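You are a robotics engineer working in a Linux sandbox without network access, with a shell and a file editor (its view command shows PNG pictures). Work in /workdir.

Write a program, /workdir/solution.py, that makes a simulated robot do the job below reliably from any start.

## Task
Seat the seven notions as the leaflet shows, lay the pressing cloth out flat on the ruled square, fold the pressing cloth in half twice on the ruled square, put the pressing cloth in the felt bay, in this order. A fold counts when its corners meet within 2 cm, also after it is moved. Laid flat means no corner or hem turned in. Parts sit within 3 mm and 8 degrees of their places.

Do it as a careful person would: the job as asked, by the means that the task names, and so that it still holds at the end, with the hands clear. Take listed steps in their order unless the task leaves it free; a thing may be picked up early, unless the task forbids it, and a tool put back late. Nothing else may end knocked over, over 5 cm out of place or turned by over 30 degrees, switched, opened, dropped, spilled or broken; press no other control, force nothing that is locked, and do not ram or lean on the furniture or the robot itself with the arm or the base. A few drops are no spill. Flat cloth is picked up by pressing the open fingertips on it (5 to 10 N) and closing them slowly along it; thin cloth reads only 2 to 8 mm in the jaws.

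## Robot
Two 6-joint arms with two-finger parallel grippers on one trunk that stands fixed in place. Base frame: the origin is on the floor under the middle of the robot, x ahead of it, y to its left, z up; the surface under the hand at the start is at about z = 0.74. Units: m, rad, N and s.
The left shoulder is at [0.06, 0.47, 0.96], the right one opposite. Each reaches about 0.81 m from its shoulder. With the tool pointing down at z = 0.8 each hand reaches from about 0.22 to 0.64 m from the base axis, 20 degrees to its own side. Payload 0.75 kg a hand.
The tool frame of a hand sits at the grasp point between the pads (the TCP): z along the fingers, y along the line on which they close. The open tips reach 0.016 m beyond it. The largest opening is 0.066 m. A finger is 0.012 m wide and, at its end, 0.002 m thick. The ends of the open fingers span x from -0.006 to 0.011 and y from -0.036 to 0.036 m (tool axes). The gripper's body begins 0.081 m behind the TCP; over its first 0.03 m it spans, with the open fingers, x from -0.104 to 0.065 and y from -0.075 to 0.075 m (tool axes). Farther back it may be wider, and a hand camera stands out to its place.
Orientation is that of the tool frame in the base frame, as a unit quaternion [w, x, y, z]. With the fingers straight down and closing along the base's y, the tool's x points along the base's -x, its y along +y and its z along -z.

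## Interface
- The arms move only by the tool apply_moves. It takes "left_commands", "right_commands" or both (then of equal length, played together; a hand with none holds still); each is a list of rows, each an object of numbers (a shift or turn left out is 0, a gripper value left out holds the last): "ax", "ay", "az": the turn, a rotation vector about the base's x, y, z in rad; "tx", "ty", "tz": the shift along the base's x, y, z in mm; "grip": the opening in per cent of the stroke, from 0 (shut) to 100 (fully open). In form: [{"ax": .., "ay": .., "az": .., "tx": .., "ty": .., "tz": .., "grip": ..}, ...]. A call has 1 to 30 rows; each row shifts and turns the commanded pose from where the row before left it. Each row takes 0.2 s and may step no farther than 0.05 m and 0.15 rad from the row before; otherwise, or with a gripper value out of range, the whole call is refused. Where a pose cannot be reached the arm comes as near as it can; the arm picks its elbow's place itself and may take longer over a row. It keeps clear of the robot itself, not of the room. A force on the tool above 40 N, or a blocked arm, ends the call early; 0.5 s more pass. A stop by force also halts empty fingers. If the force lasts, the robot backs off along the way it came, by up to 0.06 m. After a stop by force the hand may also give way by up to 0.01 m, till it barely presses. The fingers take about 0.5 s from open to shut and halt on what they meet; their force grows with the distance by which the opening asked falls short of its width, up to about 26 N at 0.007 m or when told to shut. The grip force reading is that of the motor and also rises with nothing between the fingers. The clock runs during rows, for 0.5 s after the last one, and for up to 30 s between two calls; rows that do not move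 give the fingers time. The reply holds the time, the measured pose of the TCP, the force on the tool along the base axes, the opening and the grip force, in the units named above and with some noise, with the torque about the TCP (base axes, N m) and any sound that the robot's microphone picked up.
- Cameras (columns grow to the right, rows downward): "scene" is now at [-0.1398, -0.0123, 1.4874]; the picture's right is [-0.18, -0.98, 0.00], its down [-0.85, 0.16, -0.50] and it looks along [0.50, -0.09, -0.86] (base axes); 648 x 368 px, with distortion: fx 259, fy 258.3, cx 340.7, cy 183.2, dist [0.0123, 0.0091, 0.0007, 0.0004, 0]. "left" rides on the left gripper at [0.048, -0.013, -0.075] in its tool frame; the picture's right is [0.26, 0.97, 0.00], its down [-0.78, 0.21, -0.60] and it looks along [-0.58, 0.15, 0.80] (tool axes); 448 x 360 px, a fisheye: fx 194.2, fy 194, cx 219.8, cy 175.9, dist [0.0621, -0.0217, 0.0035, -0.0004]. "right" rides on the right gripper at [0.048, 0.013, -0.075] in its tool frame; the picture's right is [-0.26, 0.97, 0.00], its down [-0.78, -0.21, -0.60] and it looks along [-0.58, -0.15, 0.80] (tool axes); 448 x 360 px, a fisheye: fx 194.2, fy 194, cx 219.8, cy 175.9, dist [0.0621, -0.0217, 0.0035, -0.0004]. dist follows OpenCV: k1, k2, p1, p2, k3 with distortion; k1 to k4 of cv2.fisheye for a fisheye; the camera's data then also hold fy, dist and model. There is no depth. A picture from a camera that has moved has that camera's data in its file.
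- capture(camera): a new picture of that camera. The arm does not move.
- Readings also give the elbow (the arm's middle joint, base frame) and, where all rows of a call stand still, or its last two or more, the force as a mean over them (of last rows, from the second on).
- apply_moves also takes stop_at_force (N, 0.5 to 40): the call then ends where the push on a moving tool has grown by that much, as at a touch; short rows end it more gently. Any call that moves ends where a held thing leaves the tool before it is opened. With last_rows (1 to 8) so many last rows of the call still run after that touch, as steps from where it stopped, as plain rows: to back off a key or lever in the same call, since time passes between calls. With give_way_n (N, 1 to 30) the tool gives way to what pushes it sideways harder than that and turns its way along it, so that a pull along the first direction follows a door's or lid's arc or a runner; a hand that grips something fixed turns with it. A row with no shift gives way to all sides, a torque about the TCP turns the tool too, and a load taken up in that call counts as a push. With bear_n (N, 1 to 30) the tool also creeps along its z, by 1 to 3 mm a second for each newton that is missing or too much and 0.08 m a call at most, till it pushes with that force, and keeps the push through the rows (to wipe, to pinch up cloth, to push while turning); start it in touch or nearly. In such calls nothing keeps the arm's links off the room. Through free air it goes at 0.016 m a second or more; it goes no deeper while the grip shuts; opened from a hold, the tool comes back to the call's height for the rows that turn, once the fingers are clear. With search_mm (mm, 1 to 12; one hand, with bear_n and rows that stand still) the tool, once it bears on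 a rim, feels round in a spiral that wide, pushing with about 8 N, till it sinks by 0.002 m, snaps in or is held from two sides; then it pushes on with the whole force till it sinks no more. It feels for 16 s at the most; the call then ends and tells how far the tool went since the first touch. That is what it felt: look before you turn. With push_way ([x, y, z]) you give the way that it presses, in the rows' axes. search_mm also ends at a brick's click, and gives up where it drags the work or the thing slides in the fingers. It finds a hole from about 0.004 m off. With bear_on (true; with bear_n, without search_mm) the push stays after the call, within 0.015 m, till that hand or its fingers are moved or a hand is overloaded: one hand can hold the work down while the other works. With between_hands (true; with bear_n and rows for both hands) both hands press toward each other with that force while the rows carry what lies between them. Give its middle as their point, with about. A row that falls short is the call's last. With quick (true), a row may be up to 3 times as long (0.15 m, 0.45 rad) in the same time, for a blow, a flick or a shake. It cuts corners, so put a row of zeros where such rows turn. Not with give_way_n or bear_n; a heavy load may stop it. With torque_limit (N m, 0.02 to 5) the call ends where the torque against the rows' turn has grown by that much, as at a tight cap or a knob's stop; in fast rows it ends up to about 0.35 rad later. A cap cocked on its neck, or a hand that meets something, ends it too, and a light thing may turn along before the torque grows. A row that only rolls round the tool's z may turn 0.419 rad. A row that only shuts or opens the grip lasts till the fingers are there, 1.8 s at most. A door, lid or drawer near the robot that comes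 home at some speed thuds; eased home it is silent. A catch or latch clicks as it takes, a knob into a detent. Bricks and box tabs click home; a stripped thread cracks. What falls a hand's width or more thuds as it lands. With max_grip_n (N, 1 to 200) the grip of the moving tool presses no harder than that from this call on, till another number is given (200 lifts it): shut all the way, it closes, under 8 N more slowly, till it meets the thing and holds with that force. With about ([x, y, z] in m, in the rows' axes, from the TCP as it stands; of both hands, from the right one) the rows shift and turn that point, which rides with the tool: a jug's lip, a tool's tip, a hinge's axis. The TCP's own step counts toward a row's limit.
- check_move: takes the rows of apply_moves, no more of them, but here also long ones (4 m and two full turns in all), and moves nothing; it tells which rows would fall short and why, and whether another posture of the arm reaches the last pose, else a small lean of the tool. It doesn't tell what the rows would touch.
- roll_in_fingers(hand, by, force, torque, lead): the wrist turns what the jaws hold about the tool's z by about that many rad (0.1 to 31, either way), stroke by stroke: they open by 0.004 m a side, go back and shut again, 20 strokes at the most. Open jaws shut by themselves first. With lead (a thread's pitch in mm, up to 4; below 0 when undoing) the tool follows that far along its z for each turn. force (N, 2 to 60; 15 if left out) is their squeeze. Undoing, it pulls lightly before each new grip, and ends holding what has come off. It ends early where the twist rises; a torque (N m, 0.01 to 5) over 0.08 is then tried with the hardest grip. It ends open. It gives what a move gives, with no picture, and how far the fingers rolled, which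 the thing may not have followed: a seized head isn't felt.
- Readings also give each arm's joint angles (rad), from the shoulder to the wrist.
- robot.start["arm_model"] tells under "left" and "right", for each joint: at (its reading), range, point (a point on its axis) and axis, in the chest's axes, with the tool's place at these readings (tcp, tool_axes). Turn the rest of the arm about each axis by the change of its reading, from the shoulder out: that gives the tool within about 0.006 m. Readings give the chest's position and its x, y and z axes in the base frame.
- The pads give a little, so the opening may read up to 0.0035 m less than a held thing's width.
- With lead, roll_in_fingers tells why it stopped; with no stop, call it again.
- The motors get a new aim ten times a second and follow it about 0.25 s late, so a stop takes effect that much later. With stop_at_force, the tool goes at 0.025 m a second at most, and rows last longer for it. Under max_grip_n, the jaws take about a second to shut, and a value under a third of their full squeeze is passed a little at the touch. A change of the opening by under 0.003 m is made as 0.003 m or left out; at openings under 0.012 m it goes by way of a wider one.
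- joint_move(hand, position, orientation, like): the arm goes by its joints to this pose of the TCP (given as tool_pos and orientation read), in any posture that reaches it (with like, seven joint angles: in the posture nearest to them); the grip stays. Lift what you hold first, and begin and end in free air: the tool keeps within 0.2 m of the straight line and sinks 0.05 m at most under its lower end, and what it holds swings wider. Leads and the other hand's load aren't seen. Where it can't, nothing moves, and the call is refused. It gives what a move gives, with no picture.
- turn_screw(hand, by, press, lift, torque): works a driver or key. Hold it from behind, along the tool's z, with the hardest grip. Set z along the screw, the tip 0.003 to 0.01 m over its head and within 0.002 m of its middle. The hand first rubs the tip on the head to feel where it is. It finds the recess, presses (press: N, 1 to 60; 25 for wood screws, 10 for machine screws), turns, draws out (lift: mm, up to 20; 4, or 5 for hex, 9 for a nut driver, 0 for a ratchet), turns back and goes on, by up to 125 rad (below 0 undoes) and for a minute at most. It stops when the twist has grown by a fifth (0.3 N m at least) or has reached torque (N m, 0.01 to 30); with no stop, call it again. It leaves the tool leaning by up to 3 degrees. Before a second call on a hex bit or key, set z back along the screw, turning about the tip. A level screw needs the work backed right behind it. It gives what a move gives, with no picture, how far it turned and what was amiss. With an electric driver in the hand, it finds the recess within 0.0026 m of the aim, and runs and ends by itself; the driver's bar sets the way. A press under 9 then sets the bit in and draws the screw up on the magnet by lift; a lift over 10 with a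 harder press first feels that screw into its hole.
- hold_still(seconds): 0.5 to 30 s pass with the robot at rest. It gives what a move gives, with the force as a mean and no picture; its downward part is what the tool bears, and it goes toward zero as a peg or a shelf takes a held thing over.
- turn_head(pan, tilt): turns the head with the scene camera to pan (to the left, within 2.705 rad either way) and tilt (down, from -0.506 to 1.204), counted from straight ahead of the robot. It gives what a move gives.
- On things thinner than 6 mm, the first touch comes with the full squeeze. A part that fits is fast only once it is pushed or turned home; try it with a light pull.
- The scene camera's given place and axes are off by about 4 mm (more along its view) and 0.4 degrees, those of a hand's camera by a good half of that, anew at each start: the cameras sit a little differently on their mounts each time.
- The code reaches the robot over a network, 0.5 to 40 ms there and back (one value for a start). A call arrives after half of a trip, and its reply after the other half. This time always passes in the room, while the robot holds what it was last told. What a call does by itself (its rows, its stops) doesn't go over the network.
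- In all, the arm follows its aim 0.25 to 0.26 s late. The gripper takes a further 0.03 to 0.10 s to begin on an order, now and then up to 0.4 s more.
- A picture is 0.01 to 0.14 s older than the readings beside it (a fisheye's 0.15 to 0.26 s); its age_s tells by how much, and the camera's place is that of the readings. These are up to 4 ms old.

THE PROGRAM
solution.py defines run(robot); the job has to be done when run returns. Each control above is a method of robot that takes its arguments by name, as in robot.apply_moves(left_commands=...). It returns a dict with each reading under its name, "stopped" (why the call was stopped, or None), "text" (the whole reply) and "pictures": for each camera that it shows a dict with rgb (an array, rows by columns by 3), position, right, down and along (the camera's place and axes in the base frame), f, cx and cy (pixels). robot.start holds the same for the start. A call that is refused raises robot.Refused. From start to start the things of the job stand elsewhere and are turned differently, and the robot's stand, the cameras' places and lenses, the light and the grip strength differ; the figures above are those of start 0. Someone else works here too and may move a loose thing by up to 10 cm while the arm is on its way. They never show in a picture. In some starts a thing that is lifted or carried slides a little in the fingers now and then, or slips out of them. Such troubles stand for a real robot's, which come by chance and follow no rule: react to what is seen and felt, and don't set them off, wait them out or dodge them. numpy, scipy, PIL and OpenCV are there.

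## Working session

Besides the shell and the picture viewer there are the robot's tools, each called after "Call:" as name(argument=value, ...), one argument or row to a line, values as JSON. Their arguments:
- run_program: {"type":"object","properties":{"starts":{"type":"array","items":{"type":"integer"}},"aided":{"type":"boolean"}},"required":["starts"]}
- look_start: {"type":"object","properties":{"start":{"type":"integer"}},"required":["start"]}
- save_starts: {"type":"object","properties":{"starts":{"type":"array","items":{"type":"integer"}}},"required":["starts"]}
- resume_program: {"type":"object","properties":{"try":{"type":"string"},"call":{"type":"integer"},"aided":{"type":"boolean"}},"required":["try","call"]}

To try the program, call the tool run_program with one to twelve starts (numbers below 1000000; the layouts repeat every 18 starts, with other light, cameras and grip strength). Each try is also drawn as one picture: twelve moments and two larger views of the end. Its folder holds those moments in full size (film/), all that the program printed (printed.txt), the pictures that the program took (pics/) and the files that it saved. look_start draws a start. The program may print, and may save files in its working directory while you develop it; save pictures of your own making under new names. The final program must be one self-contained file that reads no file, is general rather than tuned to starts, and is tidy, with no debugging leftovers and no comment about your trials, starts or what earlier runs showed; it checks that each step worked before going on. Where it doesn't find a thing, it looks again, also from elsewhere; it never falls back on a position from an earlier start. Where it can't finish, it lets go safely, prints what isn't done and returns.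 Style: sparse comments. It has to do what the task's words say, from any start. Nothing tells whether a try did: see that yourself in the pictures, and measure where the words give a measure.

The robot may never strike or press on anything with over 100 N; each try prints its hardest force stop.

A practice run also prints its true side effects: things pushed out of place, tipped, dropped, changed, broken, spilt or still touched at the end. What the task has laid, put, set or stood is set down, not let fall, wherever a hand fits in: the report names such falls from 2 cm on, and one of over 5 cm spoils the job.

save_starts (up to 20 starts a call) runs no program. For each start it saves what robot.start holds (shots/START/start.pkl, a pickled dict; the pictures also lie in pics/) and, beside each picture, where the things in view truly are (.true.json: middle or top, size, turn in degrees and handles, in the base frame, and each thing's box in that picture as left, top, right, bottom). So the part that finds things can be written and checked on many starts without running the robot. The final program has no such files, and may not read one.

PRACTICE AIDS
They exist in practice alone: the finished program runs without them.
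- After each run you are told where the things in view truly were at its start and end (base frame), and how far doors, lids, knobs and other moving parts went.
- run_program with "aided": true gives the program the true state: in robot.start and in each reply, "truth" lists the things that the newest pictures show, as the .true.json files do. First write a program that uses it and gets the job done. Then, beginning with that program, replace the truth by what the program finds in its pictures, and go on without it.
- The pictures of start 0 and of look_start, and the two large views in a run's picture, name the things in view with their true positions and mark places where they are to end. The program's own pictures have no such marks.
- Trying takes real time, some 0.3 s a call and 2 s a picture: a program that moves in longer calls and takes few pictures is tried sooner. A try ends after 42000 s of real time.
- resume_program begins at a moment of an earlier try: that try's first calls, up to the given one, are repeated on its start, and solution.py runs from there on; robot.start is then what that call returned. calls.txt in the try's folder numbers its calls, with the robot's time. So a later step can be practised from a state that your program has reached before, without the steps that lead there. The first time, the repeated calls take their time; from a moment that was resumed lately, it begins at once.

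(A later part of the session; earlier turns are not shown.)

```bash
cd /workdir && cat src/b_robot.py && cat p.sh e70.py
```

```text
JOINTS = [0, 1, 3, 4, 5, 6]
PLAY = np.array([5.0, 10.0, 9.0, 1.0, 2.0, 2.0]) * 1e-3
STIFFNESS = np.array([60.0, 220.0, 250.0, 25.0, 25.0, 10.0])
# Joint zeros, sag of shoulder and elbow, tool offset, base offset and base yaw.
ARM_SPREAD = np.r_[np.radians([1.5, 1, 1, 4, 3, 3]), 0.01, 0.02, [0.001] * 3, [0.006] * 3, 0.006, 0.006, 0.002, 0.006]
DRAG = 0.45
PAD = np.array([0.003, 0.0, 0.0])
TIP = 0.016
OPENING = 0.066
REACH = 0.575
FINGER_OUTLINE = np.array([[-0.0115, 0.0356, -0.0141], [-0.0009, 0.0326, 0.0153],
                           [0.0089, 0.0329, 0.016], [0.0119, 0.0438, -0.0027]])
BODY = np.array([[[-0.04, -0.075, -0.12], [0.04, 0.075, -0.081]], [[-0.04, -0.04, -0.23], [0.062, 0.04, -0.065]],
                 [[-0.107, -0.035, -0.18], [0, 0.035, -0.095]]])
PLATFORM = Solid(flat_pose(0, 0, 0), [-0.5, -0.8, -0.2], [0.172, 0.8, 0.095])


def finger_points(width, side):
    back, across, outer = lattice(np.r_[0:0.04:0.004, 0.04:0.1:0.01], [0, 0.5, 1], [0, 0.5, 1]).T
    return np.c_[(0.006 + 0.15 * back) * across - (0.004 + 0.36 * back) * (1 - across),
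                 side * (width / 2 + outer * np.minimum(0.002 + 0.48 * back, 0.042)), TIP - back]


def hand_points(width):
    """Points on the fingers and on the gripper's body, in the frame of the pads."""
    body = [lattice(*(np.linspace(a, b, n) for a, b, n in zip(*box, (7, 7, 3)))) for box in BODY]
    return np.concatenate([finger_points(width, side) for side in (1, -1)] + body)


def hand_solids(pose):
    return [Solid(pose, *box) for box in BODY]


def clearance(pose, width, solids):
    points = pose(hand_points(width))
    return min(solid.gap(points) for solid in solids)


def tool_axes(yaw, lean=(0.0, 0.0)):
    """Fingers down with the camera looking toward yaw, then leaning so that they point along lean."""
    return turn([lean[1], -lean[0], 0.0]) @ turn(UP * yaw) @ DOWN


def yaw_and_lean(R):
    angle = np.arccos(np.clip(-R[2, 2], -1, 1))
    lean = unit(R[:2, 2]) * angle
    return bearing(-(turn([-lean[1], lean[0], 0.0]) @ R)[:, 0]), lean


class Arm:
    """An arm whose true pose is learnt from its camera; poses are those of the middle of its pads."""

    def __init__(self, name, start):
        model, chest = start["arm_model"][name], np.array(start["chest position"])
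        self.name, self.side = name, 1 if name == "left" else -1
        self.zero = np.array(model["at"])[JOINTS]
        self.limits = np.array(model["range"])[JOINTS]
        self.pivots = np.array(model["point"])[JOINTS] + chest
        self.axes = unit(np.array(model["axis"])[JOINTS])
        u, _, v = np.linalg.svd(np.array(model["tool_axes"]).T)
        self.rest = Pose(np.array(model["tcp"]) + chest, u @ v)
        self.shoulder = self.pivots[1]
        self.errors, self.doubt = np.zeros(len(ARM_SPREAD)), np.diag(ARM_SPREAD ** 2)
        self.mount_error = np.zeros(3)
        self.slack, self.strain = np.zeros(6), np.zeros(6)
        self.read(start)

    def read(self, reply):
        w, x, y, z = reply[self.name + "_orientation"]
        self.reading = Pose(reply[self.name + "_tool_pos"], Rotation.from_quat([x, y, z, w]).as_matrix())
        angles = np.array(reply[self.name + "_joint angles"])[JOINTS]
        self.q = self.solve(self.reading, angles, lambda q: self.nominal(q)[0])
        self.pose = self.true(self.q)
        self.width = reply[self.name + "_grip_width"]
        self.force = np.array(reply[self.name + "_force"])

    def nominal(self, q):
        R, t, axes, pivots = np.eye(3), np.zeros(3), [], []
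        for axis, pivot, angle in zip(self.axes, self.pivots, q - self.zero):
            axes.append(R @ axis)
            pivots.append(R @ pivot + t)
            R = R @ turn(axis * angle)
            t = pivots[-1] - R @ pivot
        pose = Pose(t, R) * self.rest
        return pose, np.vstack([np.cross(axes, pose.p - np.array(pivots)).T, np.array(axes).T])

    def true(self, q, errors=None):
        e = self.errors if errors is None else errors
        bent = q + e[:6]
        bent[1:3] += e[6:8] * self.nominal(q)[1][2, 1:3]
        return Pose(e[14:17], turn(UP * e[17])) * self.nominal(bent)[0] * Pose(e[8:11] + PAD, turn(e[11:14]))

    def solve(self, goal, q, forward=None):
        forward = forward or self.true
        for _ in range(12):
            miss = forward(q).twist_to(goal)
            if length(miss) < 2e-5:
                break
            J = self.nominal(q)[1]
            q = q + np.clip(np.linalg.solve(J.T @ J + 1e-5 * np.eye(6), J.T @ miss), -0.4, 0.4)
        return q

    def learn(self, twist, info):
        slope = np.stack([self.pose.twist_to(self.true(self.q, self.errors + 1e-5 * e)) / 1e-5
                          for e in np.eye(len(self.errors))], 1)
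        info = info @ np.linalg.inv(np.eye(6) + np.diag([0.0005 ** 2] * 3 + [0.002 ** 2] * 3) @ info)
        self.doubt = np.linalg.inv(np.linalg.inv(self.doubt) + slope.T @ info @ slope)
        self.errors = self.errors + self.doubt @ slope.T @ info @ twist
        self.doubt += np.diag((ARM_SPREAD / 50) ** 2)
        self.pose = self.true(self.q)

    def outward(self, p):
        return bearing(np.asarray(p)[:2] - self.shoulder[:2])

    def lean_to_reach(self, p, limit=REACH):
        """The least outward lean with which the pads get to p."""
        way = heading(self.outward(p))
        for angle in np.radians(np.arange(0, 90, 1.0)):
            if length(p - 0.2 * (way * np.sin(angle) - UP * np.cos(angle)) - self.shoulder) < limit:
                break
        return way[:2] * angle

    def over(self, p, yaw=None):
        p = np.array(p, float)
        return Pose(p, tool_axes(self.outward(p) if yaw is None else yaw, self.lean_to_reach(p)))

    def reaches(self, pose, limit=REACH + 0.008):
        return length(pose([0, 0, -0.2]) - self.shoulder) < limit

    def between(self, a, b, part):
        (yaw_a, lean_a), (yaw_b, lean_b) = yaw_and_lean(a.R), yaw_and_lean(b.R)
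        yaw_a, yaw_b = (self.outward(p) + wrap(yaw - self.outward(p)) for p, yaw in ((a.p, yaw_a), (b.p, yaw_b)))
        return Pose(a.p + (b.p - a.p) * part, tool_axes(yaw_a + (yaw_b - yaw_a) * part, lean_a + (lean_b - lean_a) * part))

    def rows(self, poses, loads):
        """Rows through these poses that press down with these loads and allow for friction in the joints and below."""
        rows, q, slack = [], self.q, self.slack
        last = self.nominal(q + slack + self.strain)[0]
        for pose, before, load in zip(poses, poses[:1] + poses, loads):
            ahead = self.solve(pose, q)
            slack = np.clip(slack + np.clip(8 * (ahead - q), -1.2 * PLAY, 1.2 * PLAY), -PLAY, PLAY)
            J = self.nominal(ahead)[1][:3]
            way = (pose.p - before.p) * [1, 1, 0]
            self.strain = load * (DRAG * way / max(length(way), 0.002) - UP) @ J / STIFFNESS
            q, command = ahead, self.nominal(ahead + slack + self.strain)[0]
            step = last.twist_to(command)
            step /= max(1, length(step[:3]) / 0.049, length(step[3:]) / 0.148)
            last = last.nudged(step)
            rows.append(dict(zip(("tx", "ty", "tz", "ax", "ay", "az"), map(float, step * [1e3, 1e3, 1e3, 1, 1, 1]))))
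        return rows, q + slack


class Rig:
    def __init__(self, robot):
        self.robot = robot
        self.left, self.right = self.arms = [Arm(name, robot.start) for name in ("left", "right")]
        self.scene_fix = Pose(np.zeros(3), np.eye(3))
        self.gains = {camera: np.ones(3) for camera in ("scene", "left", "right")}
        self.mat = self.tray = None
        self.fixtures = []
        self.cloth_y, self.free = 0.0, (-1, 1)
        self.folded_side = None

    def take(self, reply):
        for arm in self.arms:
            arm.read(reply)
            if reply["stopped"]:
                arm.slack, arm.strain = np.zeros(6), np.zeros(6)
        self.reply = reply
        return not reply["stopped"] and "out of reach" not in reply["text"]

    def play(self, paths, grips=None, loads=0.0, **options):
        """Runs one pose a row for each arm; False if the call stopped or fell short.

        Cloth that shifts between moving fingers stops a call as if it had been lost, so the rows then go on.
        """
        first, count = 0, len(next(iter(paths.values())))
        while first < count:
            commands, aims = {}, {}
            for arm, poses in paths.items():
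                rows, aims[arm] = arm.rows(poses[first:first + 30], np.broadcast_to(loads, count)[first:])
                if grips and arm in grips:
                    for row, width in zip(rows, np.broadcast_to(grips[arm], count)[first:]):
                        row["grip"] = float(np.clip(100 * width / OPENING, 0, 100))
                commands[arm.name + "_commands"] = rows
            done = self.take(self.robot.apply_moves(**commands, **options))
            for arm, aim in aims.items():
                arm.slack, arm.strain = np.clip(aim - arm.q, -PLAY, PLAY) * done, arm.strain * done
            shifted = grips and re.search(r"row (\d+).*held thing left", self.reply["stopped"] or "")
            if not (done or shifted):
                if "other arm" in self.reply["text"]:
                    self.part()
                return False
            first += 30 if done else int(shifted[1])
        return True

    def part(self):
        """Frees hands that are in each other's way."""
        x, y, _ = 8 * unit(at_height(self.left.pose([0, 0, -0.12]) - self.right.pose([0, 0, -0.12]), 0))
        self.take(self.robot.apply_moves(**{arm.name + "_commands": [{"tx": float(arm.side * x), "ty": float(arm.side * y), "tz": 2.0}] * 3
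                                            for arm in self.arms}))

    def move(self, routes, step=0.03, grips=None, **options):
        """Takes the arms together along lists of waypoints, easing in and out."""
        routes = {arm: [arm.pose] + (route if isinstance(route, list) else [route]) for arm, route in routes.items()}
        legs = []
        for i in range(len(next(iter(routes.values()))) - 1):
            size = 1e-4
            for arm, route in routes.items():
                swing = 4 * length(route[i].twist_to(arm.between(route[i], route[i + 1], 0.25))[3:])
                size = max(size, length(route[i + 1].p - route[i].p) / step, swing / min(0.11, 8 * step))
            legs.append(size)
        marks = np.r_[0, np.cumsum(legs)]
        speeds = np.ones(int(np.ceil(marks[-1])))
        if marks[-1] * step > 0.012 and step > 0.006:
            speeds = np.r_[0.4, speeds, 0.5, 0.2, 0.05]
        places = np.interp(np.cumsum(speeds) / speeds.sum() * marks[-1], marks, np.arange(len(marks)))
        paths = {arm: [arm.between(route[i], route[i + 1], t - i) for t in places for i in [min(int(t), len(legs) - 1)]]
                 for arm, route in routes.items()}
        return self.play(paths, grips, **options)

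    def settle(self, goals, within=0.0015, tries=4):
        for _ in range(tries):
            misses = {arm: arm.pose.twist_to(goal) for arm, goal in goals.items()}
            off = {arm: goals[arm] for arm, miss in misses.items() if length(miss[:3]) > within or length(miss[3:]) > 0.015}
            if not off:
                return True
            if not self.move(off, step=0.01):
                return False
        return False

    def go(self, arm, route, step=0.03, width=None, within=0.004):
        route = route if isinstance(route, list) else [route]
        done = self.move({arm: route}, step, None if width is None else {arm: width})
        if done:
            self.settle({arm: route[-1]}, within)
        return done

    def grip(self, widths, rows=1, **options):
        """Takes the fingers to these openings, evenly over the rows."""
        commands = {arm.name + "_commands": [{"grip": float(np.clip(100 * w / OPENING, 0, 100))}
                                             for w in np.linspace(arm.width, width, rows + 1)[1:]]
                    for arm, width in widths.items()}
        return self.take(self.robot.apply_moves(**commands, **options))

    def let_go(self, arms, width, rows=3):
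        for _ in range(3):
            self.grip({arm: width for arm in arms}, rows)
            if all(arm.width > width - 0.004 for arm in arms):
                return

    def pause(self, seconds=0.5):
        self.take(self.robot.hold_still(seconds=seconds))

    def look(self, arm):
        self.pause()
        view = View(self.robot.capture(camera=arm.name)["pictures"][arm.name], self.gains[arm.name])
        view.mount = (arm.reading.inverse() * view.pose).shifted(-PAD - arm.mount_error)
        view.opening = arm.width
        return view.placed(arm.pose * view.mount)

    def scene(self):
        view = View(self.robot.capture(camera="scene")["pictures"]["scene"], self.gains["scene"])
        return view.placed(self.scene_fix * view.pose)

    def park(self, *arms):
        routes = {}
        for arm in arms:
            rest = arm.over([0.33, arm.side * 0.5, 1.02], 0.0)
            if length(rest.p - arm.pose.p) > 0.03:
                routes[arm] = [arm.pose.shifted(UP * np.clip(0.9 - arm.pose.p[2], 0, 0.2)), rest]
        if routes:
            self.move(routes, step=0.035)

    def make_way(self, arm):
        self.park(*(other for other in self.arms if other is not arm))


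def tip_of(arm):
    return arm.pose([0, 0, TIP])


def fingers_offset(view):
    """How far the open fingers lie from where the camera's given mount puts them."""
    curves = []
    for side in (1, -1):
        corners = FINGER_OUTLINE * [1, side, 1] - PAD
        for a, b, count in zip(corners, corners[1:], (14, 6, 14)):
            ends = [a + (b - a) * 0.15, b - (b - a) * 0.15]
            curves.append(segment(*ends[::-side], count))
    points, along = joined(curves)
    view, grey = view.placed(view.mount), view.rgb.mean(-1) / 255
    fit = Fit(lambda x: (view.project(points + x), view.project(points + x + 1e-4 * along)),
              lambda uv: rise(sample(grey, uv)), [0.003] * 3, [12, 8, 4, 2], least=0.08)
    return fit.x if fit.good.mean() > 0.7 else None
#!/bin/bash
# p.sh eN.py RUN 'params'
cd /workdir; (echo "$3"; cat $1) > ep.py; ./x.sh ep.py $2
def corners_mm():
    return (1e3*(np.array(SPY.truth['pressing cloth']['own_corners'])-SPY.truth['ruled square']['top'])).round().astype(int)
def note(tag,ok=True):
    mark(RIG,tag)
    if 'pressing cloth' not in SPY.truth: BRIEF2.append(f"{SPY.n} {tag}{'' if ok else ' NO'}"); return
    T=corners_mm(); g=sorted(int(length(a-b)) for a,b in itertools.combinations(T,2) if length(a-b)<100); g=g[-1:] if len(g)>2 else g
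    print('   ',T.tolist(),'top',round(1e3*(SPY.truth['pressing cloth']['top_z']-TABLE)),g)
    BRIEF2.append(f"{SPY.n} {tag}{'' if ok else ' NO'} {g or SPY.truth['pressing cloth']['lies_open']}")
def wrap_fn(name,f,cls=None):
    o=getattr(cls,name) if cls else globals()[name]
    def g(*a,**k):
        r=o(*a,**k); f(r,*a); return r
    setattr(cls,name,g) if cls else globals().__setitem__(name,g)
LAST={}
def say(name,f=lambda r:r,cls=None): wrap_fn(name,lambda r,*a:print(SPY.n,name,None if r is None else f(r),[round(1e3*x.width,1) for x in RIG.arms]),cls)
def shape():
    c=LAST['cloth']; C=c.sheet(); [d for d in LOG if not d['fisheye']][-1]['tag']='state'; print('    area',round(c.area/0.09,3),round(c.enclosed,2),C and round(1e3*c.dent(C)),C and [(mm(k.p)[:2],round(1e3*k.short)) for k in C])
wrap_fn('survey',lambda r,*a:LAST.update(cloth=r))
def diags(r,rig,c):
    C=c.sheet(); T=corners_mm() if 'pressing cloth' in SPY.truth else np.zeros((4,3)); print('   diags seen',[round(1e3*length(C[a].p-C[b].p)) for a,b in((3,1),(0,2))],'true',length((T[:2]-T[2:])[:,:2]).round(),length((T-np.roll(T,-1,0))[:,:2]).round())
wrap_fn('square_up',diags)
def told(r,c,sh,lee=1):
    if LAST.get('told') is not c and sh!=WHOLE: LAST['told']=c; note({STRIP:'f1',TURNED_STRIP:'turn',QUARTER:'f2' if lee==1 else 'q'}[sh],r); shape()
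    elif not r: print('   not',sh)
wrap_fn('lies_as',told)
wrap_fn('smooth',lambda r,*a:(note('flat',r is not None),shape()))
wrap_fn('hang_and_lay',lambda r,*a:r or note('hang',False))
wrap_fn('stow',lambda r,*a:(note('stowed',r),LOG[-1].update(tag='state laid')))
wrap_fn('make_room',lambda r,*a:'STATE' in globals() or note('seated'))
for n in 'sweep_out draw_out pinch_edge lay_out release_cloth shift_corner shift_cloth take_two_corners first_fold second_fold take_by_fold square_up shake_out put_down'.split(): say(n)
say('loose_corner',lambda p:mm(p)[:2]); say('close_look',lambda c:(mm(c.p)[:2],round(1e3*c.short),round(1e6*c.missing)))
wrap_fn('choose_pair',lambda *a:LOG[-1].update(tag='state pair'))
say('choose_pair',lambda r:([(mm(c.p)[:2],c.blue,float(round(c.misfit,2))) for c in r[:2]],r[2]))
say('landing',lambda e:([mm(tip_of(x)) for x in RIG.arms],[mm(p)[:2] for p in e.values()],'pressing cloth' in SPY.truth and corners_mm().tolist()),Page)
say('take',cls=Page); say('take',cls=Crease)
_dt=draw_taut
def draw_taut(rig,cloth):
    if Q.get('taut'): _dt(rig,cloth)
wrap_fn('landing',lambda *a:keep('held page',RIG.look(RIG.right),spot=tip_of(RIG.right)),Page)
def body(robot):
    try: chain(robot)
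    finally:
        if Q.get('brief'): BRIEF.append(' | '.join(BRIEF2))
def chain(robot):
    exec(Q.get('do',''),globals())
    if 'STATE' not in globals() and not Q.get('cloth'):
        n=[0]
        def limit(*a):
            n[0]+=1
            if n[0]>Q.get('rounds',2): raise Failed('dev limit')
            return _saf(*a)
        _saf=spread_and_fold; globals()['spread_and_fold']=limit
        return real_run(robot)
    global NOTIONS
    if Q.get('cloth'):
        rig,L,R=begin(robot); NOTIONS=the_notions(); find_tray(rig,NOTIONS); make_room(rig,NOTIONS)
    else: rig,L,R=resume(robot)
    if Q.get('k'): rig.folded_side=np.array(Q['k'],float)
    S=Q.get('first',0); cloth=None
    if S:
        steps=[(first_fold,WHOLE,STRIP),(turn_strip,STRIP,TURNED_STRIP),(second_fold,TURNED_STRIP,QUARTER)]
        cloth=smooth(rig) if S==1 else survey(rig)
        for step in steps[max(S-2,0):Q.get('last',9)-1]: cloth=reshape(rig,cloth,*step)
        if Q.get('last',9)<5 or (cloth is not None and stow(rig,cloth,NOTIONS)): return
    for k in range(Q.get('rounds',3 if S==0 else 0)):
        if Q.get('last')==1:
            if hang_and_lay(rig) and smooth(rig): return
            continue
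        cloth=spread_and_fold(rig)
        if cloth is not None and stow(rig,cloth,NOTIONS): return
```

```bash
cd /workdir && cat src/g_cloth.py
```

```text
INSET = 0.022
CHANCE = np.random.default_rng(0)


def surroundings(rig):
    leaflet = rig.mat * Pose([MAT[0] / 2, 0, 0], turn([0, 0.35, 0]))
    return [PLATFORM, Solid(leaflet, [0, -0.24, 0], [0.05, 0.26, 0.29])] + rig.fixtures


def touching(p, yaw, lean):
    """The pose in which both fingertips touch the level of p, on either side of it."""
    R = tool_axes(yaw, lean * heading(yaw)[:2])
    return Pose(p - R @ [0.001, 0, TIP] + UP * 0.005 * abs(np.sin(lean)), R)


def pinch_pose(arm, p, ridge, width, solids, stray=0.45):
    """The easiest pose that pinches up a ridge through p, with its cost; None if there is none."""
    ridge = arm.outward(p) + wrap(ridge - arm.outward(p), np.pi)
    options = sorted(((lean ** 2 + 3 * off ** 2 + 0.1 * (ridge + off - arm.outward(p)) ** 2, ridge + off, lean)
                      for off in np.linspace(-stray, stray, 7) for lean in np.radians(np.arange(-19, 39, 3.8))))
    for cost, yaw, lean in options:
        pose = touching(p, yaw, lean)
        if arm.reaches(pose) and clearance(pose, width, solids) > 0.005:
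            pose.cost = cost
            return pose
    return None


def corner_pose(arm, corner, way, solids):
    """Two of the cloth's corners fold along their diagonal; the others buckle there and are pinched square to the hem."""
    if corner.folds_diagonally:
        return pinch_pose(arm, at_height(corner.p + INSET * corner.inward, TABLE), bearing(corner.inward), 0.05, solids)
    hem, ridge = (turn(UP * sense * way * arm.side * np.pi / 4) @ corner.inward for sense in (1, -1))
    return pinch_pose(arm, at_height(corner.p + 0.03 * hem + 0.015 * ridge, TABLE), bearing(ridge), 0.05, solids, 0.15)


def way_to_lay(a, b):
    """1 if cloth held by these corners, a on the left, lies as it is when drawn away from the robot; else -1."""
    return 1 if np.cross(b.p - a.p, a.inward + b.inward)[2] < 0 else -1


def holds_cloth(arm):
    return 0.0007 < arm.width < 0.012


def press(rig, poses, widths, load=6.5):
    above = {arm: pose.shifted(UP * 0.008) for arm, pose in poses.items()}
    rig.move({arm: [pose.shifted(UP * 0.03), pose] for arm, pose in above.items()}, 0.02, widths)
    rig.settle(above, 0.0015, 4)
    return rig.play({arm: [pose.shifted(UP * z) for z in (0.005, 0.002, 0, 0, 0)] for arm, pose in poses.items()},
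                    loads=np.array([0, 0, 0, 0.5, 1]) * load)


def gather(rig, poses, width, load):
    """Shuts the fingers along the cloth under pressure, which a stopped call takes off."""
    press(rig, poses, dict.fromkeys(poses, width), load)
    rig.pause()
    for _ in range(6):
        if rig.grip(dict.fromkeys(poses, 0.0), int(max(arm.width for arm in poses) / 0.006) + 1):
            return
        rig.play({arm: [arm.pose.shifted(UP * (pose.p[2] - arm.pose.p[2]))] * 2 for arm, pose in poses.items()}, loads=load)


def pinch(rig, poses, width):
    """A narrow, light pinch takes the top layer alone, a wide one takes all that lies under the fingers."""
    gather(rig, poses, width, 130 * width)
    rig.move({arm: arm.pose.shifted(UP * 0.02) for arm in poses}, 0.008)
    return all(holds_cloth(arm) for arm in poses)


def survey(rig):
    rig.park(*rig.arms)
    rig.pause()
    return ClothMap(rig.scene(), rig.mat, free=rig.free)


def close_map(rig, arm, height=0.001):
    return ClothMap(look_on_mat(rig, arm), rig.mat, 0.001, height, rig.free)


def hover(rig, poses, width=OPENING):
    """Takes the hands to where their cameras have these poses' fingertips in clear view."""
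    routes = {}
    for arm, pose in poses.items():
        spot = pose.shifted(UP * 0.075)
        routes[arm] = [arm.pose.shifted(UP * np.clip(0.86 - arm.pose.p[2], 0, 0.2)), spot.shifted(UP * 0.05), spot]
    rig.move(routes, 0.035, dict.fromkeys(poses, width))


def corner_near(rig, arm, p, within=0.03):
    corners = close_map(rig, arm).corners(p, within)
    return corners[0] if corners else None


def fingertip(arm, p, yaw=None):
    """The pose in which the shut fingers end at p."""
    lean = arm.lean_to_reach(p + UP * TIP) - np.clip((0.26 - p[0]) / 0.04, 0, 1) * np.array([0.25, 0])
    R = tool_axes(arm.outward(p) if yaw is None else yaw, lean)
    return Pose(p - R @ [0.001, 0, TIP] + UP * 0.005 * np.sin(length(lean)), R)


def can_touch(arm, p):
    return length(arm.lean_to_reach(p + UP * TIP)) < 0.6 and p[0] > 0.21


def put_finger(rig, arm, p, load=6.0):
    pose = fingertip(arm, p)
    rig.go(arm, [arm.pose.shifted(UP * np.clip(0.84 - arm.pose.p[2], 0, 0.2)), pose.shifted(UP * 0.08),
                 pose.shifted(UP * 0.03)], width=0.0, within=0.003)
    return rig.play({arm: [pose.shifted(UP * z) for z in (0.022, 0.012, 0.005, 0.001, 0, 0)]},
                    loads=np.array([0, 0, 0, 0, 0.5, 1]) * load)


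def stroke(rig, arm, route, load=6.0, step=0.012):
    points = np.concatenate([np.linspace(a, b, int(length(b - a) / step) + 2)[1:] for a, b in zip(route, route[1:])])
    poses = [fingertip(arm, p) for p in itertools.takewhile(lambda p: can_touch(arm, p), points)]
    return bool(poses) and rig.play({arm: poses}, loads=load)


def lift(rig, *arms, by=0.05):
    rig.move({arm: arm.pose.shifted(UP * by) for arm in arms}, 0.02)


def release_cloth(rig, arms, away=np.zeros(3)):
    """Lets go and lifts the hands, shutting them to feel whether cloth has clung to a finger."""
    for width in (0.034, 0.05, OPENING):
        rig.let_go(arms, width)
        rig.move({arm: [arm.pose.shifted(away + UP * 0.025), arm.pose.shifted(2 * away + UP * 0.06)] for arm in arms}, 0.015)
        rig.grip(dict.fromkeys(arms, 0.0))
        arms = [arm for arm in arms if holds_cloth(arm)]
        if not arms:
            return
        rig.move({arm: arm.pose.shifted(-2 * away - UP * 0.055) for arm in arms}, 0.015)


def put_down(rig):
    """Lowers whatever cloth the hands hold and lets go of it."""
    arms = [arm for arm in rig.arms if arm.width < 0.014]
    low = {arm: arm.pose.shifted(UP * (TABLE + 0.025 - tip_of(arm)[2])) for arm in arms if holds_cloth(arm)}
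    low = {arm: pose for arm, pose in low.items() if pose.p[2] < arm.pose.p[2] and pose(hand_points(0))[:, 2].min() > TABLE + 0.015}
    if low:
        rig.move(low, 0.015)
    if arms:
        release_cloth(rig, arms)


def slide(rig, route):
    """Draws the cloth along under a fingertip, with the arm that gets farthest and pulls rather than pushes."""
    def ease(arm):
        points = np.linspace(route[0], route[-1], 12)
        reached = len(list(itertools.takewhile(lambda p: can_touch(arm, p), points)))
        return reached - length(arm.lean_to_reach(route[-1] + UP * TIP))

    arm = max(rig.arms, key=ease)
    if can_touch(arm, route[0]):
        rig.make_way(arm)
        if put_finger(rig, arm, route[0]):
            stroke(rig, arm, route)
        lift(rig, arm)


def shift_cloth(rig, local, shift):
    """Slides the cloth, known by points on it in the mat's frame, by its leading side."""
    across = np.abs((local - local.mean(0)) @ [shift[1], -shift[0]]) / length(shift)
    depth = local @ unit(shift)
    lane = across < max(0.03, across.min() + 0.01)
    start = local[lane & (depth > depth[lane].max() - 0.025)].mean(0) - 0.008 * unit(shift)
    end = np.clip(start + shift, [-0.17, 2 * rig.cloth_y - 0.17], [0.16, 0.2])
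    gate = [[0.09, 0.15]] if start[1] > 0.22 else []
    slide(rig, [rig.mat([x, y, 0]) for x, y in [start] + gate + [end]])


def shift_corner(rig, corner, shift):
    """Slides a corner by the point nearest to it that a fingertip reaches."""
    spots = [at_height(corner.p + depth * corner.inward, TABLE) for depth in np.arange(0.04, 0.14, 0.01)]
    start = next((p for p in spots if any(can_touch(arm, p) for arm in rig.arms)), spots[-1])
    slide(rig, [start, start + shift])


def shake_out(rig, spots):
    """Pinches the cloth up at the first of these spots that a hand gets to and lays it trailing on the ruled square."""
    for spot, arm in itertools.product(spots, rig.arms[::-1]):
        pose = pinch_pose(arm, spot, 0.0, 0.04, surroundings(rig), 1.5)
        if pose is not None:
            hover(rig, {arm: pose})
            look_on_mat(rig, arm)
            if pinch(rig, {arm: pose}, 0.04):
                route = [cloth_place(rig)([0, arm.side * y, z]) for y, z in ((-0.1, 0.36), (-0.04, 0.25), (0.13, 0.02))]
                rig.move({arm: [arm.over(p) for p in [spot + UP * 0.36] + route]}, 0.018)
            release_cloth(rig, [arm])
            return
    raise Failed("the cloth lies where the fingers do not get to it")


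def bring_onto_mat(rig, middle, within):
    for _ in range(8):
        cloth = survey(rig)
        checks = find_checks(cloth.view, rig.mat)
        if checks is not None and rig.tray.local(checks.mean(0))[1] < 0.125:
            spots = sorted(checks, key=lambda p: length(p - rig.tray(BAY)))
            shake_out(rig, [at_height(p, rig.tray.p[2]) for p in spots[::20]])
        elif checks is not None:
            local = rig.mat.local(checks)[:, :2]
            shift = np.add(middle, [0, rig.cloth_y]) - (local.min(0) + local.max(0)) / 2
            if length(shift) < within:
                return cloth
            shift_cloth(rig, local, shift * (1 + 0.015 / length(shift)))
    raise Failed("the cloth could not be brought onto the ruled square")


def held_at(rig, x, z, inward, slack):
    """Both hands with a hem, x ahead of the middle of the ruled square and z above it.

    inward is the angle from the x axis at which the diagonals run into the cloth from the held corners.
    """
    poses = {}
    for arm in rig.arms:
        p = rig.mat([x, rig.cloth_y + arm.side * (CLOTH / 2 - arm.inset - slack), z])
        lean = arm.lean_to_reach(p + UP * 0.01, REACH + 0.005)
        lean = lean if length(lean) > 0.25 else 0.25 * heading(arm.outward(p))[:2]
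        yaw = arm.outward(p) + np.clip(wrap(arm.twist - arm.side * inward - arm.outward(p)), -1.6, 1.6)
        R = tool_axes(yaw, lean)
        poses[arm] = Pose(p - R @ [0, 0, TIP - 0.004], R)
    return poses


def carry_hem(rig, stations, step=0.018):
    stations = [held_at(rig, *station) for station in stations]
    return rig.move({arm: [station[arm] for station in stations] for arm in rig.arms}, step)


def choose_pair(rig, cloth):
    """Two points of the outline for the left and right hand, and the shift that brings both within reach.

    Neighbouring corners come first. Cloth that has been handled is doubled on the side by which it hung, so that
    side comes last, and chance keeps a choice that did not help from being made for ever.
    """
    solids, options = surroundings(rig), []
    room = max(0.0, rig.mat.local(cloth.plan.points[cloth.mask])[:, 0].min(initial=0) + 0.21)
    shifts = [shift for shift in lattice(*[np.arange(-3, 4) * 0.03] * 2, [0]) if shift[0] >= -room]
    for pair in itertools.permutations(cloth.corners()[:6], 2):
        a, b = pair
        span = length(a.p - b.p)
        if not 0.06 < span < CLOTH + 0.02 or a.p[1] < b.p[1] - 0.04:
            continue
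        doubt = a.misfit + b.misfit + (0 if a.next_to(b) else 0.7 + 3 * abs(span - 0.27)) + 0.6 * (way_to_lay(a, b) < 0)
        if rig.folded_side is not None:
            side = unit((a.p + b.p) / 2 - cloth.plan.points[cloth.mask].mean(0))
            doubt += 4 * abs(span - 0.28) + max(0.0, side @ rig.folded_side) ** 4 + 0.6 * CHANCE.random()
        for shift in sorted(shifts, key=lambda shift: length(shift) + abs(shift @ unit(a.p - b.p))):
            moved = [Corner(corner.p + shift, corner.hems, corner.blue, corner.misfit) for corner in pair]
            if length(shift) and any((np.abs(rig.mat.local(c.p)[:2]) > MAT / 2 - 0.02).any() for c in moved):
                continue
            poses = [corner_pose(arm, corner, way_to_lay(a, b), solids) for arm, corner in zip(rig.arms, moved)]
            if None not in poses:
                options.append((doubt + poses[0].cost + poses[1].cost + 6 * length(shift), a, b, shift))
                break
    return min(options, key=lambda option: option[0])[1:] if options else None


def take_corner(rig, arm, corner, way, solids):
    for width in [0.05] * 4 if rig.folded_side is None else (0.035, 0.039, 0.044, 0.05):
        pose = corner_pose(arm, corner, way, solids) or arm.over(at_height(corner.p, TABLE + TIP))
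        hover(rig, {arm: pose})
        seen = corner_near(rig, arm, corner.p, 0.09)
        if seen is None:
            return False
        moved, corner = length(seen.p - corner.p), seen
        pose = corner_pose(arm, corner, way, solids)
        if moved > 0.035:
            continue
        if pose is None:
            return False
        if pinch(rig, {arm: pose}, width if corner.folds_diagonally else min(width, 0.044)):
            arm.twist = yaw_and_lean(pose.R)[0] - bearing(corner.inward)
            arm.inset = 0.025 if corner.folds_diagonally else 0.041
            return True
    return False


def take_two_corners(rig, a, b, way):
    """Takes the corners one after the other; the first is lifted aside to make room for the other hand."""
    orders = []
    for (first, own), (second, other) in itertools.permutations(zip(rig.arms, (a, b))):
        aside = other.p + 0.235 * unit(unit(own.p - other.p) + [0, 1.2 * first.side, 0])
        if length(a.p - b.p) > 0.235 and a.p[1] - b.p[1] > 0.19:
            aside = own.p
        orders.append((length(aside - rig.mat.p), first, own, aside, second, other))
    _, first, own, aside, second, other = min(orders, key=lambda order: order[0])
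    if not take_corner(rig, first, own, way, surroundings(rig)):
        return False
    if aside is not own.p:
        yaw = yaw_and_lean(first.pose.R)[0]
        rig.move({first: [first.over(p + UP * 0.06, yaw) for p in (own.p, aside)]}, 0.015)
    return take_corner(rig, second, other, way, surroundings(rig) + hand_solids(first.pose)) and holds_cloth(first)


def cloth_place(rig):
    """Where the spread cloth is to lie: on the ruled square, with its corners in reach."""
    return rig.mat * flat_pose(max(0.412 - rig.mat.p[0], -0.008), rig.cloth_y, 0, 0)


def draw_along(rig, paths):
    """Presses shut fingertips on the cloth and takes it along these paths."""
    starts = {arm: path[0] for arm, path in paths.items()}
    if any(length(arm.pose.p - start.p) > 0.06 for arm, start in starts.items()):
        hover(rig, starts, 0.0)
    done = press(rig, starts, dict.fromkeys(starts, 0.0)) and rig.play(paths, loads=6.0)
    lift(rig, *paths)
    return done


def lay_out(rig, way):
    """Lets the cloth hang from both hands and lays it down trailing, away from the robot if way is 1."""
    inward = np.pi / 2 + way * np.pi / 4
    start = max(0.21 - rig.mat.p[0], -0.24) if way > 0 else -0.16
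    end = way * rig.mat.local(cloth_place(rig).p)[0] + 0.132
    x = np.clip(rig.mat.local((rig.left.pose.p + rig.right.pose.p) / 2)[0], -0.1, 0.05)
    if not carry_hem(rig, [(x, 0.12, inward, 0.005)]):
        return False
    slack = (CLOTH - rig.left.inset - rig.right.inset - length(tip_of(rig.left) - tip_of(rig.right))) / 2
    if slack > 0.017:
        carry_hem(rig, [(x, 0.12, inward, min(2 * slack, 0.06))])
    else:
        slack = 0.0
    if not carry_hem(rig, [(x, 0.315, inward, slack), (way * start, 0.31, inward, slack)]):
        return False
    rig.pause(1.0)
    path = [(0, 0.285), (0.13, 0.27), (0.25, 0.255), (0.43, 0.22), (0.55, 0.195), (0.71, 0.144), (0.87, 0.082), (0.96, 0.033), (1, 0.01)]
    carry_hem(rig, [(way * (start + t * (end - start)), z, inward, slack) for t, z in path], 0.014)
    return not slack and all(tip_of(arm)[2] < TABLE + 0.04 for arm in rig.arms)


def spread_pinches(rig, way):
    """Lets go of the laid cloth and draws the two pinched corners apart."""
    ahead, left = way * rig.mat.R[:, 0], rig.mat.R[:, 1]
    spots = {arm: at_height(tip_of(arm), TABLE) - 0.012 * ahead for arm in rig.arms}
    release_cloth(rig, rig.arms, 0.01 * ahead)
    paths = {arm: [fingertip(arm, spot + t * 0.016 * arm.side * left) for t in np.linspace(0, 1, 7)] for arm, spot in spots.items()}
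    rig.move({arm: path[0].shifted(UP * 0.045) for arm, path in paths.items()})
    draw_along(rig, paths)


def close_look(rig, arm, corner):
    """The corner as the hand's camera shows it from above."""
    hover(rig, {arm: fingertip(arm, corner.p + 0.01 * corner.inward)})
    return close_map(rig, arm).square_corner(corner) or corner


def sweep_out(rig, arm, corner, pin):
    """Brushes a corner that is turned over outward, while the other hand holds the cloth down."""
    other = rig.right if arm is rig.left else rig.left
    put_finger(rig, other, pin)
    start, end = (corner.p + depth * corner.inward + UP * 0.0035 for depth in (2 * corner.short + 0.025, 0.012))
    pose = fingertip(arm, start)
    rig.go(arm, [pose.shifted(UP * 0.06), pose.shifted(UP * 0.02), pose], 0.02, width=0.013, within=0.001)
    stroke(rig, arm, [start, end], 0, 0.005)
    rig.play({arm: [fingertip(arm, at_height(end, TABLE))] * 4}, loads=np.array([2, 5, 6, 6]))
    lift(rig, arm, other)
    rig.park(other)


def draw_out(rig, arm, corner, pin):
    """Pushes a pleat back off the tip that lies under it and draws that tip out, while the other hand holds the cloth down."""
    other = rig.right if arm is rig.left else rig.left
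    put_finger(rig, other, pin, 8.0)
    start, deep, end = (at_height(corner.p + depth * corner.inward, TABLE) for depth in (corner.short - 0.012, corner.short + 0.024, 0.0))
    pose = fingertip(arm, start + UP * 0.004)
    rig.go(arm, [pose.shifted(UP * 0.06), pose.shifted(UP * 0.02), pose], 0.02, width=0.0, within=0.001)
    stroke(rig, arm, [start + UP * 0.004, deep + UP * 0.004], 0, 0.005)
    rig.play({arm: [fingertip(arm, deep)] * 4}, loads=np.array([2, 4, 5, 5]))
    stroke(rig, arm, [deep, end], 5.0, 0.005)
    lift(rig, arm, other)
    rig.park(other)


def sides_of(corners):
    """The lengths of the near, right, far and left side."""
    return np.array([length(a.p - b.p) for a, b in zip(corners, corners[1:] + corners[:1])])


def middle_of(corners):
    return at_height(np.mean([corner.p for corner in corners], 0), TABLE)


def lengthwise(corners):
    return unit(corners[2].p + corners[3].p - corners[0].p - corners[1].p)


def square_up(rig, cloth):
    """Slides the spread cloth to its place under two fingertips; False if it lies there already."""
    corners = cloth.sheet()
    now = Pose(middle_of(corners), turn(UP * bearing(lengthwise(corners))))
    twist = now.twist_to(cloth_place(rig))
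    if length(twist[:2]) < (0.025 if cloth.enclosed > 0.93 else 0.01) and abs(twist[5]) < 0.12:
        return False
    draw_along(rig, {arm: [fingertip(arm, now.nudged(1.1 * t * twist)([0, arm.side * (0.115 + min(0.004, 0.02 * t)), 0]))
                           for t in np.linspace(0, 1, 20)] for arm in rig.arms})
    return True


def smooth(rig):
    """The spread cloth once no corner is turned in; None if brushing does not get it flat."""
    swept, slides = [0] * 4, 0
    while True:
        cloth = survey(rig)
        corners = cloth.sheet()
        if corners is None or cloth.area < 0.72 * CLOTH ** 2:
            return None
        if slides < 3 and square_up(rig, cloth):
            slides += 1
            continue
        for i in np.argsort([-corner.short for corner in corners]):
            arm, corner = rig.left if i in (0, 3) else rig.right, corners[i]
            if corner.short > 0.008:
                rig.make_way(arm)
                corner = close_look(rig, arm, corner)
            if corner.short > (0.01 if swept[i] else 0.007) and corner.missing > (50e-6, 140e-6, 170e-6, 200e-6)[swept[i]]:
                break
        else:
            return cloth if cloth.area > 0.87 * CLOTH ** 2 and cloth.dent(corners) < 0.014 else None
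        if swept[i] == 3:
            return None
        swept[i] += 1
        flatten = draw_out if corner.missing > 0.0009 else sweep_out
        flatten(rig, arm, corner, (corners[3 - i].p + corners[i ^ 1].p * 2 + corners[i ^ 2].p * 3) / 6)


def hang_and_lay(rig):
    cloth = bring_onto_mat(rig, [np.interp(rig.mat.p[0], [0.45, 0.5], [-0.025, -0.045]), -0.02], 0.025)
    if cloth.area > 0.72 * CLOTH ** 2:
        rig.folded_side = None
    for _ in range(3):
        pair = choose_pair(rig, cloth)
        if pair is None:
            shake_out(rig, [at_height(p, TABLE) for p in [c.p + INSET * c.inward for c in cloth.corners()] + list(cloth.rim[::40])])
            return False
        a, b, shift = pair
        way = way_to_lay(a, b)
        if not length(shift):
            break
        for arm, corner in zip(rig.arms, (a, b)):
            if corner_pose(arm, corner, way, surroundings(rig)) is None:
                shift_corner(rig, corner, shift * 1.3)
        cloth = survey(rig)
    done = take_two_corners(rig, a, b, way) and lay_out(rig, way)
    rig.folded_side = way * rig.mat.R[:, 0]
    if done:
        spread_pinches(rig, way)
    else:
        put_down(rig)
    return done
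```

```bash
cd /workdir && cat src/d_cloth_sight.py && cat x.sh build.py lg.sh
```

```text
CLOTH = 0.3
CHECK = CLOTH / 8
BAND = 0.0165
UNMATCHED = 1.1


def tints(rgb):
    """How green and how blue each pixel is, whatever its brightness."""
    r, g, b = np.moveaxis(rgb, -1, 0)
    level = (r + g + b) / 3 + 10
    return (g - (r + b) / 2) / level, (b - r) / level


def soft_step(x, width):
    return 0.5 + 0.5 * np.tanh(x / width)


def stripes(u, width):
    """1 on the gingham's blue bands; u runs from a hem that begins with a white one."""
    return soft_step(BAND / 2 - np.abs(wrap(u + BAND / 2, CHECK)), width)


def find_checks(view, mat):
    """Where the cloth's blue checks lie, on the ruled square or off it."""
    plan = Plan(mat.p[0] + np.array([-0.25, 0.3]), mat.p[1] + np.array([-0.56, 0.7]), 0.003, TABLE + 0.008)
    rgb = plan.draw(view, blur(view.rgb, 0.6))
    blue, level = tints(rgb)[1].astype(np.float32), rgb.mean(-1)
    blue = np.where(level > 0.4 * np.median(level), np.maximum(blue, 0), 0).astype(np.float32)
    checks = (cv2.morphologyEx(blue, cv2.MORPH_TOPHAT, disc(6)) > 0.17) & (blue > 0.22)
    checks &= cv2.dilate(level, disc(5)) > 1.1 * np.median(level)
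    count, parts = cv2.connectedComponents(cv2.dilate(checks.astype(np.uint8), disc(6)))
    spots = cv2.connectedComponents(checks.astype(np.uint8))[1]
    votes = [0] + [len(np.unique(spots[checks & (parts == i)])) for i in range(1, count)]
    return plan.points[checks & (parts == np.argmax(votes))] if max(votes) >= 6 else None


def pink_tray_edge(view, mat):
    """How far left of the middle of the ruled square the notions tray begins."""
    plan = Plan(mat.p[0] + np.array([-0.17, 0.02]), mat.p[1] + np.array([0.12, 0.27]), 0.002, TABLE + 0.01)
    green, blue = tints(plan.draw(view, blur(view.rgb, 0.8)))
    pink = cv2.morphologyEx((green / 2 + 0.75 * blue < -0.06).astype(np.uint8), cv2.MORPH_OPEN, disc(4)) > 0
    return min(mat.local(plan.points[pink])[:, 1], default=0.27) - 0.003


class Corner:
    """Where two hems meet; blue tells for each whether it begins with a blue band."""

    def __init__(self, p, hems, blue=(0, 0), misfit=0.0):
        self.p, self.hems, self.blue, self.misfit = p, hems, blue, misfit
        self.inward = unit(unit(hems).sum(0))
        self.tip, self.missing = p, 0.0

    @property
    def short(self):
        return (self.tip - self.p) @ self.inward

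    @property
    def folds_diagonally(self):
        return sum(self.blue) != 1

    def next_to(self, other):
        return max(self.misfit, other.misfit) < UNMATCHED and (sum(self.blue) + sum(other.blue)) % 2 == 1


class ClothMap:
    """The cloth on the ruled square, seen from above; free is the span of y that the trays leave uncovered."""

    def __init__(self, view, mat, cell=0.0015, height=0.001, free=(-1, 1)):
        self.view, self.mat = view, mat
        self.plan = plan = Plan(mat.p[0] + np.array([-0.24, 0.24]), mat.p[1] + np.array([-0.25, 0.25]), cell, TABLE + height)
        rgb = plan.draw(view, blur(view.rgb, 0.5))
        green, blue = tints(rgb)
        level = rgb.mean(-1)
        local = mat.local(plan.points)
        self.on_mat = (np.abs(local[..., :2]) < MAT / 2 - 0.003).all(-1) & (free[0] < local[..., 1]) & (local[..., 1] < free[1])
        bare = self.on_mat & (green > 0.11) & (level > 50)
        bright, tint = (np.median(level[bare]), np.median(green[bare])) if bare.sum() > 100 else (150, 0.16)
        self.seen = cv2.erode((level > np.where(blue > 0.35, 0.22, 0.42) * bright).astype(np.uint8), disc(2)) > 0
        unruled = cv2.morphologyEx(np.where(self.seen, green, 0).astype(np.float32), cv2.MORPH_CLOSE, disc(2))
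        self.cover = np.clip((0.75 - unruled / tint) / 0.55, 0, 1)
        self.blue = np.clip(blue * self.cover, -0.1, 1).astype(np.float32)
        checks = (self.blue > 0.25) & self.seen & (self.cover > 0.5)
        beyond = cv2.dilate(checks.astype(np.uint8), disc(int(0.02 / cell))) > 0
        mask = np.where(self.on_mat, self.cover > 0.5, beyond) & self.seen
        count, parts = cv2.connectedComponents(cv2.morphologyEx(mask.astype(np.uint8), cv2.MORPH_OPEN, disc(2)))
        votes = np.bincount(parts[checks & self.on_mat], minlength=count) * (np.arange(count) > 0)
        self.mask = ndimage.binary_fill_holes((votes > 0.15 * votes.max())[parts])
        self.area = self.mask.sum() * cell ** 2
        self.layers = np.dstack([self.cover, self.blue, self.seen, self.seen & self.on_mat]).astype(np.float32)
        rim = self.mask & ~ndimage.binary_erosion(self.mask)
        self.rim = plan.points[rim & ndimage.binary_erosion(self.seen & self.on_mat, iterations=2)]
        self.enclosed = len(self.rim) / max(rim.sum(), 1)

    def sheet(self):
        """The four corners of spread or folded cloth: near left, near right, far right, far left."""
        if self.area < 0.012:
            return None
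        box = cv2.boxPoints(cv2.minAreaRect((1e3 * self.plan.points[self.mask][:, :2]).astype(np.float32))) / 1e3
        box = np.c_[box, np.full(4, self.plan.z)]
        box = box[np.argsort([(bearing(self.mat.R.T @ (p - box.mean(0))) - np.pi / 2) % (2 * np.pi) for p in box])]
        guesses = [Corner(p, unit([box[(i + 1) % 4] - p, box[i - 1] - p]), misfit=np.inf) for i, p in enumerate(box)]
        return [self.square_corner(guess) or self.measured(guess) or guess for guess in guesses]

    def dent(self, corners):
        """How far the outline strays inside the straight sides between these corners."""
        sides = np.float32([1e3 * corner.p[:2] for corner in corners])
        return max(cv2.pointPolygonTest(sides, tuple(1e3 * p[:2]), True) for p in self.rim) / 1e3

    def square_corner(self, guess, start=0.035):
        """Where the hems near a guessed corner would meet, and the tip that the cloth has there."""
        p, hems = guess.p, unit(guess.hems)
        for band in (0.04, 0.02, 0.012):
            along = np.linalg.solve(hems[:, :2].T, (self.rim - p)[:, :2].T)
            lines = []
            for u, v in (along, along[::-1]):
                near = (u > start) & (u < start + 0.08) & (np.abs(v) < band) & (v < u - 0.01)
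                if near.sum() < 8 or np.ptp(u[near]) < 0.02:
                    return None
                slope = np.cov(u[near], v[near])[0, 1] / (np.var(u[near]) + 0.007 ** 2)
                lines.append((slope, v[near].mean() - slope * u[near].mean()))
            (a, b), (c, d) = lines
            p = p + np.linalg.solve([[1, -c], [-a, 1]], [d, b]) @ hems
            hems = unit(np.array([[1, a], [c, 1]]) @ hems)
        return self.measured(Corner(p, hems)) if hems[0] @ hems[1] > -0.37 else None

    def measured(self, corner):
        """The corner with the outline's outermost point near it and the area that the cloth leaves bare there."""
        near = self.rim[length(self.rim - corner.p) < 0.07]
        if len(near) < 6:
            return None
        depth = near @ corner.inward
        u, v = np.linalg.solve(corner.hems[:, :2].T, (self.plan.points[self.seen & ~self.mask] - corner.p)[:, :2].T)
        corner.tip = near[depth < depth.min() + 0.002].mean(0)
        corner.missing = ((u > 0) & (v > 0) & (u + v < 0.09)).sum() * self.plan.cell ** 2
        return corner

    def outermost(self, p, inward, within):
        near = self.plan.points[self.mask & (length(self.plan.points - p) < within)]
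        return near[near @ inward < (near @ inward).min() + 0.0015].mean(0) if len(near) > 50 else None

    def hem_near(self, p, inward, within=0.02):
        """The point of the outline that lies inward or outward of p."""
        u, v = ((self.rim - p) @ np.c_[np.cross(UP, inward), inward]).T
        near = (np.abs(u) < within) & (np.abs(v) < 0.03)
        return at_height(p + inward * np.median(v[near]), TABLE) if near.sum() > 10 else None

    def shift_since(self, earlier, p):
        """How far the cloth that lay round p on the earlier map has moved."""
        centre = self.plan.index(p)
        patch, field = (np.dstack([cv2.getRectSubPix(np.float32(layer * cloth.mask), (size, size), tuple(map(float, centre)))
                                   for layer in (cloth.cover, cloth.blue)]) for cloth, size in ((earlier, 55), (self, 99)))
        best = cv2.minMaxLoc(cv2.matchTemplate(field, patch, cv2.TM_SQDIFF))[2]
        return self.plan.point(centre + best - 22) - self.plan.point(centre)

    def blue_side(self, way):
        """This direction or its opposite, whichever leads to the hem that begins with a blue band."""
        border = self.mask & ~ndimage.binary_erosion(self.mask, disc(int(0.012 / self.plan.cell)))
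        u = (self.plan.points[border] - self.plan.points[self.mask].mean(0)) @ way
        return way * np.sign(self.blue[border][u > 0.11].mean() - self.blue[border][u < -0.11].mean())

    def band_edge(self, p, inward, blue_side):
        """The nearest point along the hem at which a blue band ends toward the blue side, as one does in its middle."""
        along = np.cross(UP, inward) * np.sign(np.cross(UP, inward) @ blue_side)
        u, v = lattice(np.arange(-CHECK, CHECK, 0.001), np.arange(0.002, 0.002 + CHECK, 0.002)).T
        _, blue, seen, _ = sample(self.layers, self.plan.index(p + np.outer(u, along) + np.outer(v, inward))).T
        waves = np.array([np.ones_like(u)] + [f(2 * np.pi * t / CHECK) for t in (u, v) for f in (np.cos, np.sin)])
        _, a, b, _, _ = np.linalg.lstsq((waves * seen).T, blue * seen, rcond=None)[0]
        return p + along * wrap(np.arctan2(b, a) * CHECK / (2 * np.pi) + BAND / 2, CHECK) * (np.hypot(a, b) > 0.04)

    def corners(self, near=None, within=np.inf):
        """The outline's points, those first that look most like the cloth's own corners."""
        found = []
        reach = int(0.02 / self.plan.cell)
        for outline in cv2.findContours(self.mask.astype(np.uint8), cv2.RETR_EXTERNAL, cv2.CHAIN_APPROX_NONE)[0]:
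            points = self.plan.point(outline[:, 0])
            a, b = (unit(unit(np.roll(points, k, 0) - points) + unit(np.roll(points, 2 * k, 0) - points)) for k in (reach, -reach))
            sharp = ndimage.gaussian_filter1d((a * b).sum(1), 2, mode="wrap")
            inside = sample(self.mask.astype(np.float32), self.plan.index(points + 0.008 * unit(a + b))) > 0.5
            for i in np.flatnonzero((sharp == ndimage.maximum_filter1d(sharp, reach, mode="wrap")) & (sharp > -0.75) & inside):
                if near is None or length(points[i] - near) < within:
                    found.append(self.match(points[i], unit(a[i] + b[i])))
                    found[-1].misfit += max(0.0, -0.3 - sharp[i])
        return sorted(found, key=lambda c: c.misfit + (0 if near is None else length(c.p - near)))

    def match(self, p, inward):
        """Fits the gingham's corner patterns to the outline's point p and keeps the best."""
        u, v = np.meshgrid(*[np.arange(-0.009, 0.056, 0.003)] * 2)
        weight = np.exp(-(np.maximum(u, 0) ** 2 + np.maximum(v, 0) ** 2) / (2 * 0.035 ** 2))
        soft = np.clip(1.0 * length(p - self.view.pose.p) / self.view.focal[0], 0.002, 0.004)
        wedge = soft_step(u, soft) * soft_step(v, soft)
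        inner = weight * soft_step(u - 0.002, 0.001) * soft_step(v - 0.002, 0.001)
        angles = bearing(inward) + np.array([np.pi / 4, -np.pi / 4])

        def frame(x):
            return p - 0.002 * inward + np.r_[x[:2] * 0.005, 0], heading(angles + 0.15 * x[2:4]) * (1 + 0.07 * x[4:, None])

        def misses(x, pattern):
            origin, hems = frame(x)
            cover, blue, seen, known = np.moveaxis(sample(self.layers, self.plan.index(
                origin + u[..., None] * hems[0] + v[..., None] * hems[1])), -1, 0)
            w = inner * seen + 1e-6
            blue, pattern = (z - np.average(z, weights=w) for z in (blue, pattern))
            blue, pattern = (z / np.sqrt((w * z * z).sum() + 1e-4) for z in (blue, pattern))
            outline = np.where(known > 0.5, cover - wedge, 0.25) * np.sqrt(weight / weight.sum()) * 5
            return np.r_[outline.ravel(), (1.3 * np.sqrt(w) * (blue - pattern)).ravel(), 0.1 * x]

        best = Corner(*frame(np.zeros(6)), misfit=UNMATCHED)
        for blue in itertools.product((0, 1), repeat=2):
            a, b = (stripes(z - BAND * k, soft) for z, k in zip((u, v), blue))
            x, cost = descend(lambda x: misses(x, a * b + 0.2 * (a + b)), np.zeros(6))
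            if cost < best.misfit:
                best = Corner(*frame(x), blue, cost)
        return best
#!/bin/bash
cd /workdir; cat common.py $1 > e.py; python3 build.py e.py $2
import sys, glob, pickle
src="\n\n".join(open(f).read() for f in sorted(glob.glob('/workdir/src/*.py')))
if len(sys.argv)>1:
    src+="\n\n"+open('/workdir/devhook.py').read()+"\n\n"
    if len(sys.argv)>2:
        A=[pickle.load(open(f,'rb'))[1] for r in sys.argv[2].split(',') for f in glob.glob(f'/workdir/runs/{r}*/log.pkl')]
        src+="STATE="+repr(A[0][max(A[0])])+"\nSTATES_AT="+repr({s['clock']:s for S in A for s in S.values() if 'clock' in s})+"\n"
    src+=open(sys.argv[1]).read()
open('/workdir/solution.py','w').write(src)
compile(src,'solution','exec')
#!/bin/bash
# lg.sh RUN START FROM-REGEX LINES
awk "/$3/{p=1} p" /workdir/runs/$1_start$2/log.txt | grep -v "not (\|release_cloth\|put_down" | head -${4:-40} | sed 's/, /,/g; s/  */ /g; s/the force on the tool changed.*/force/; s/array//; s/== call//' | cut -c1-${5:-170}
```

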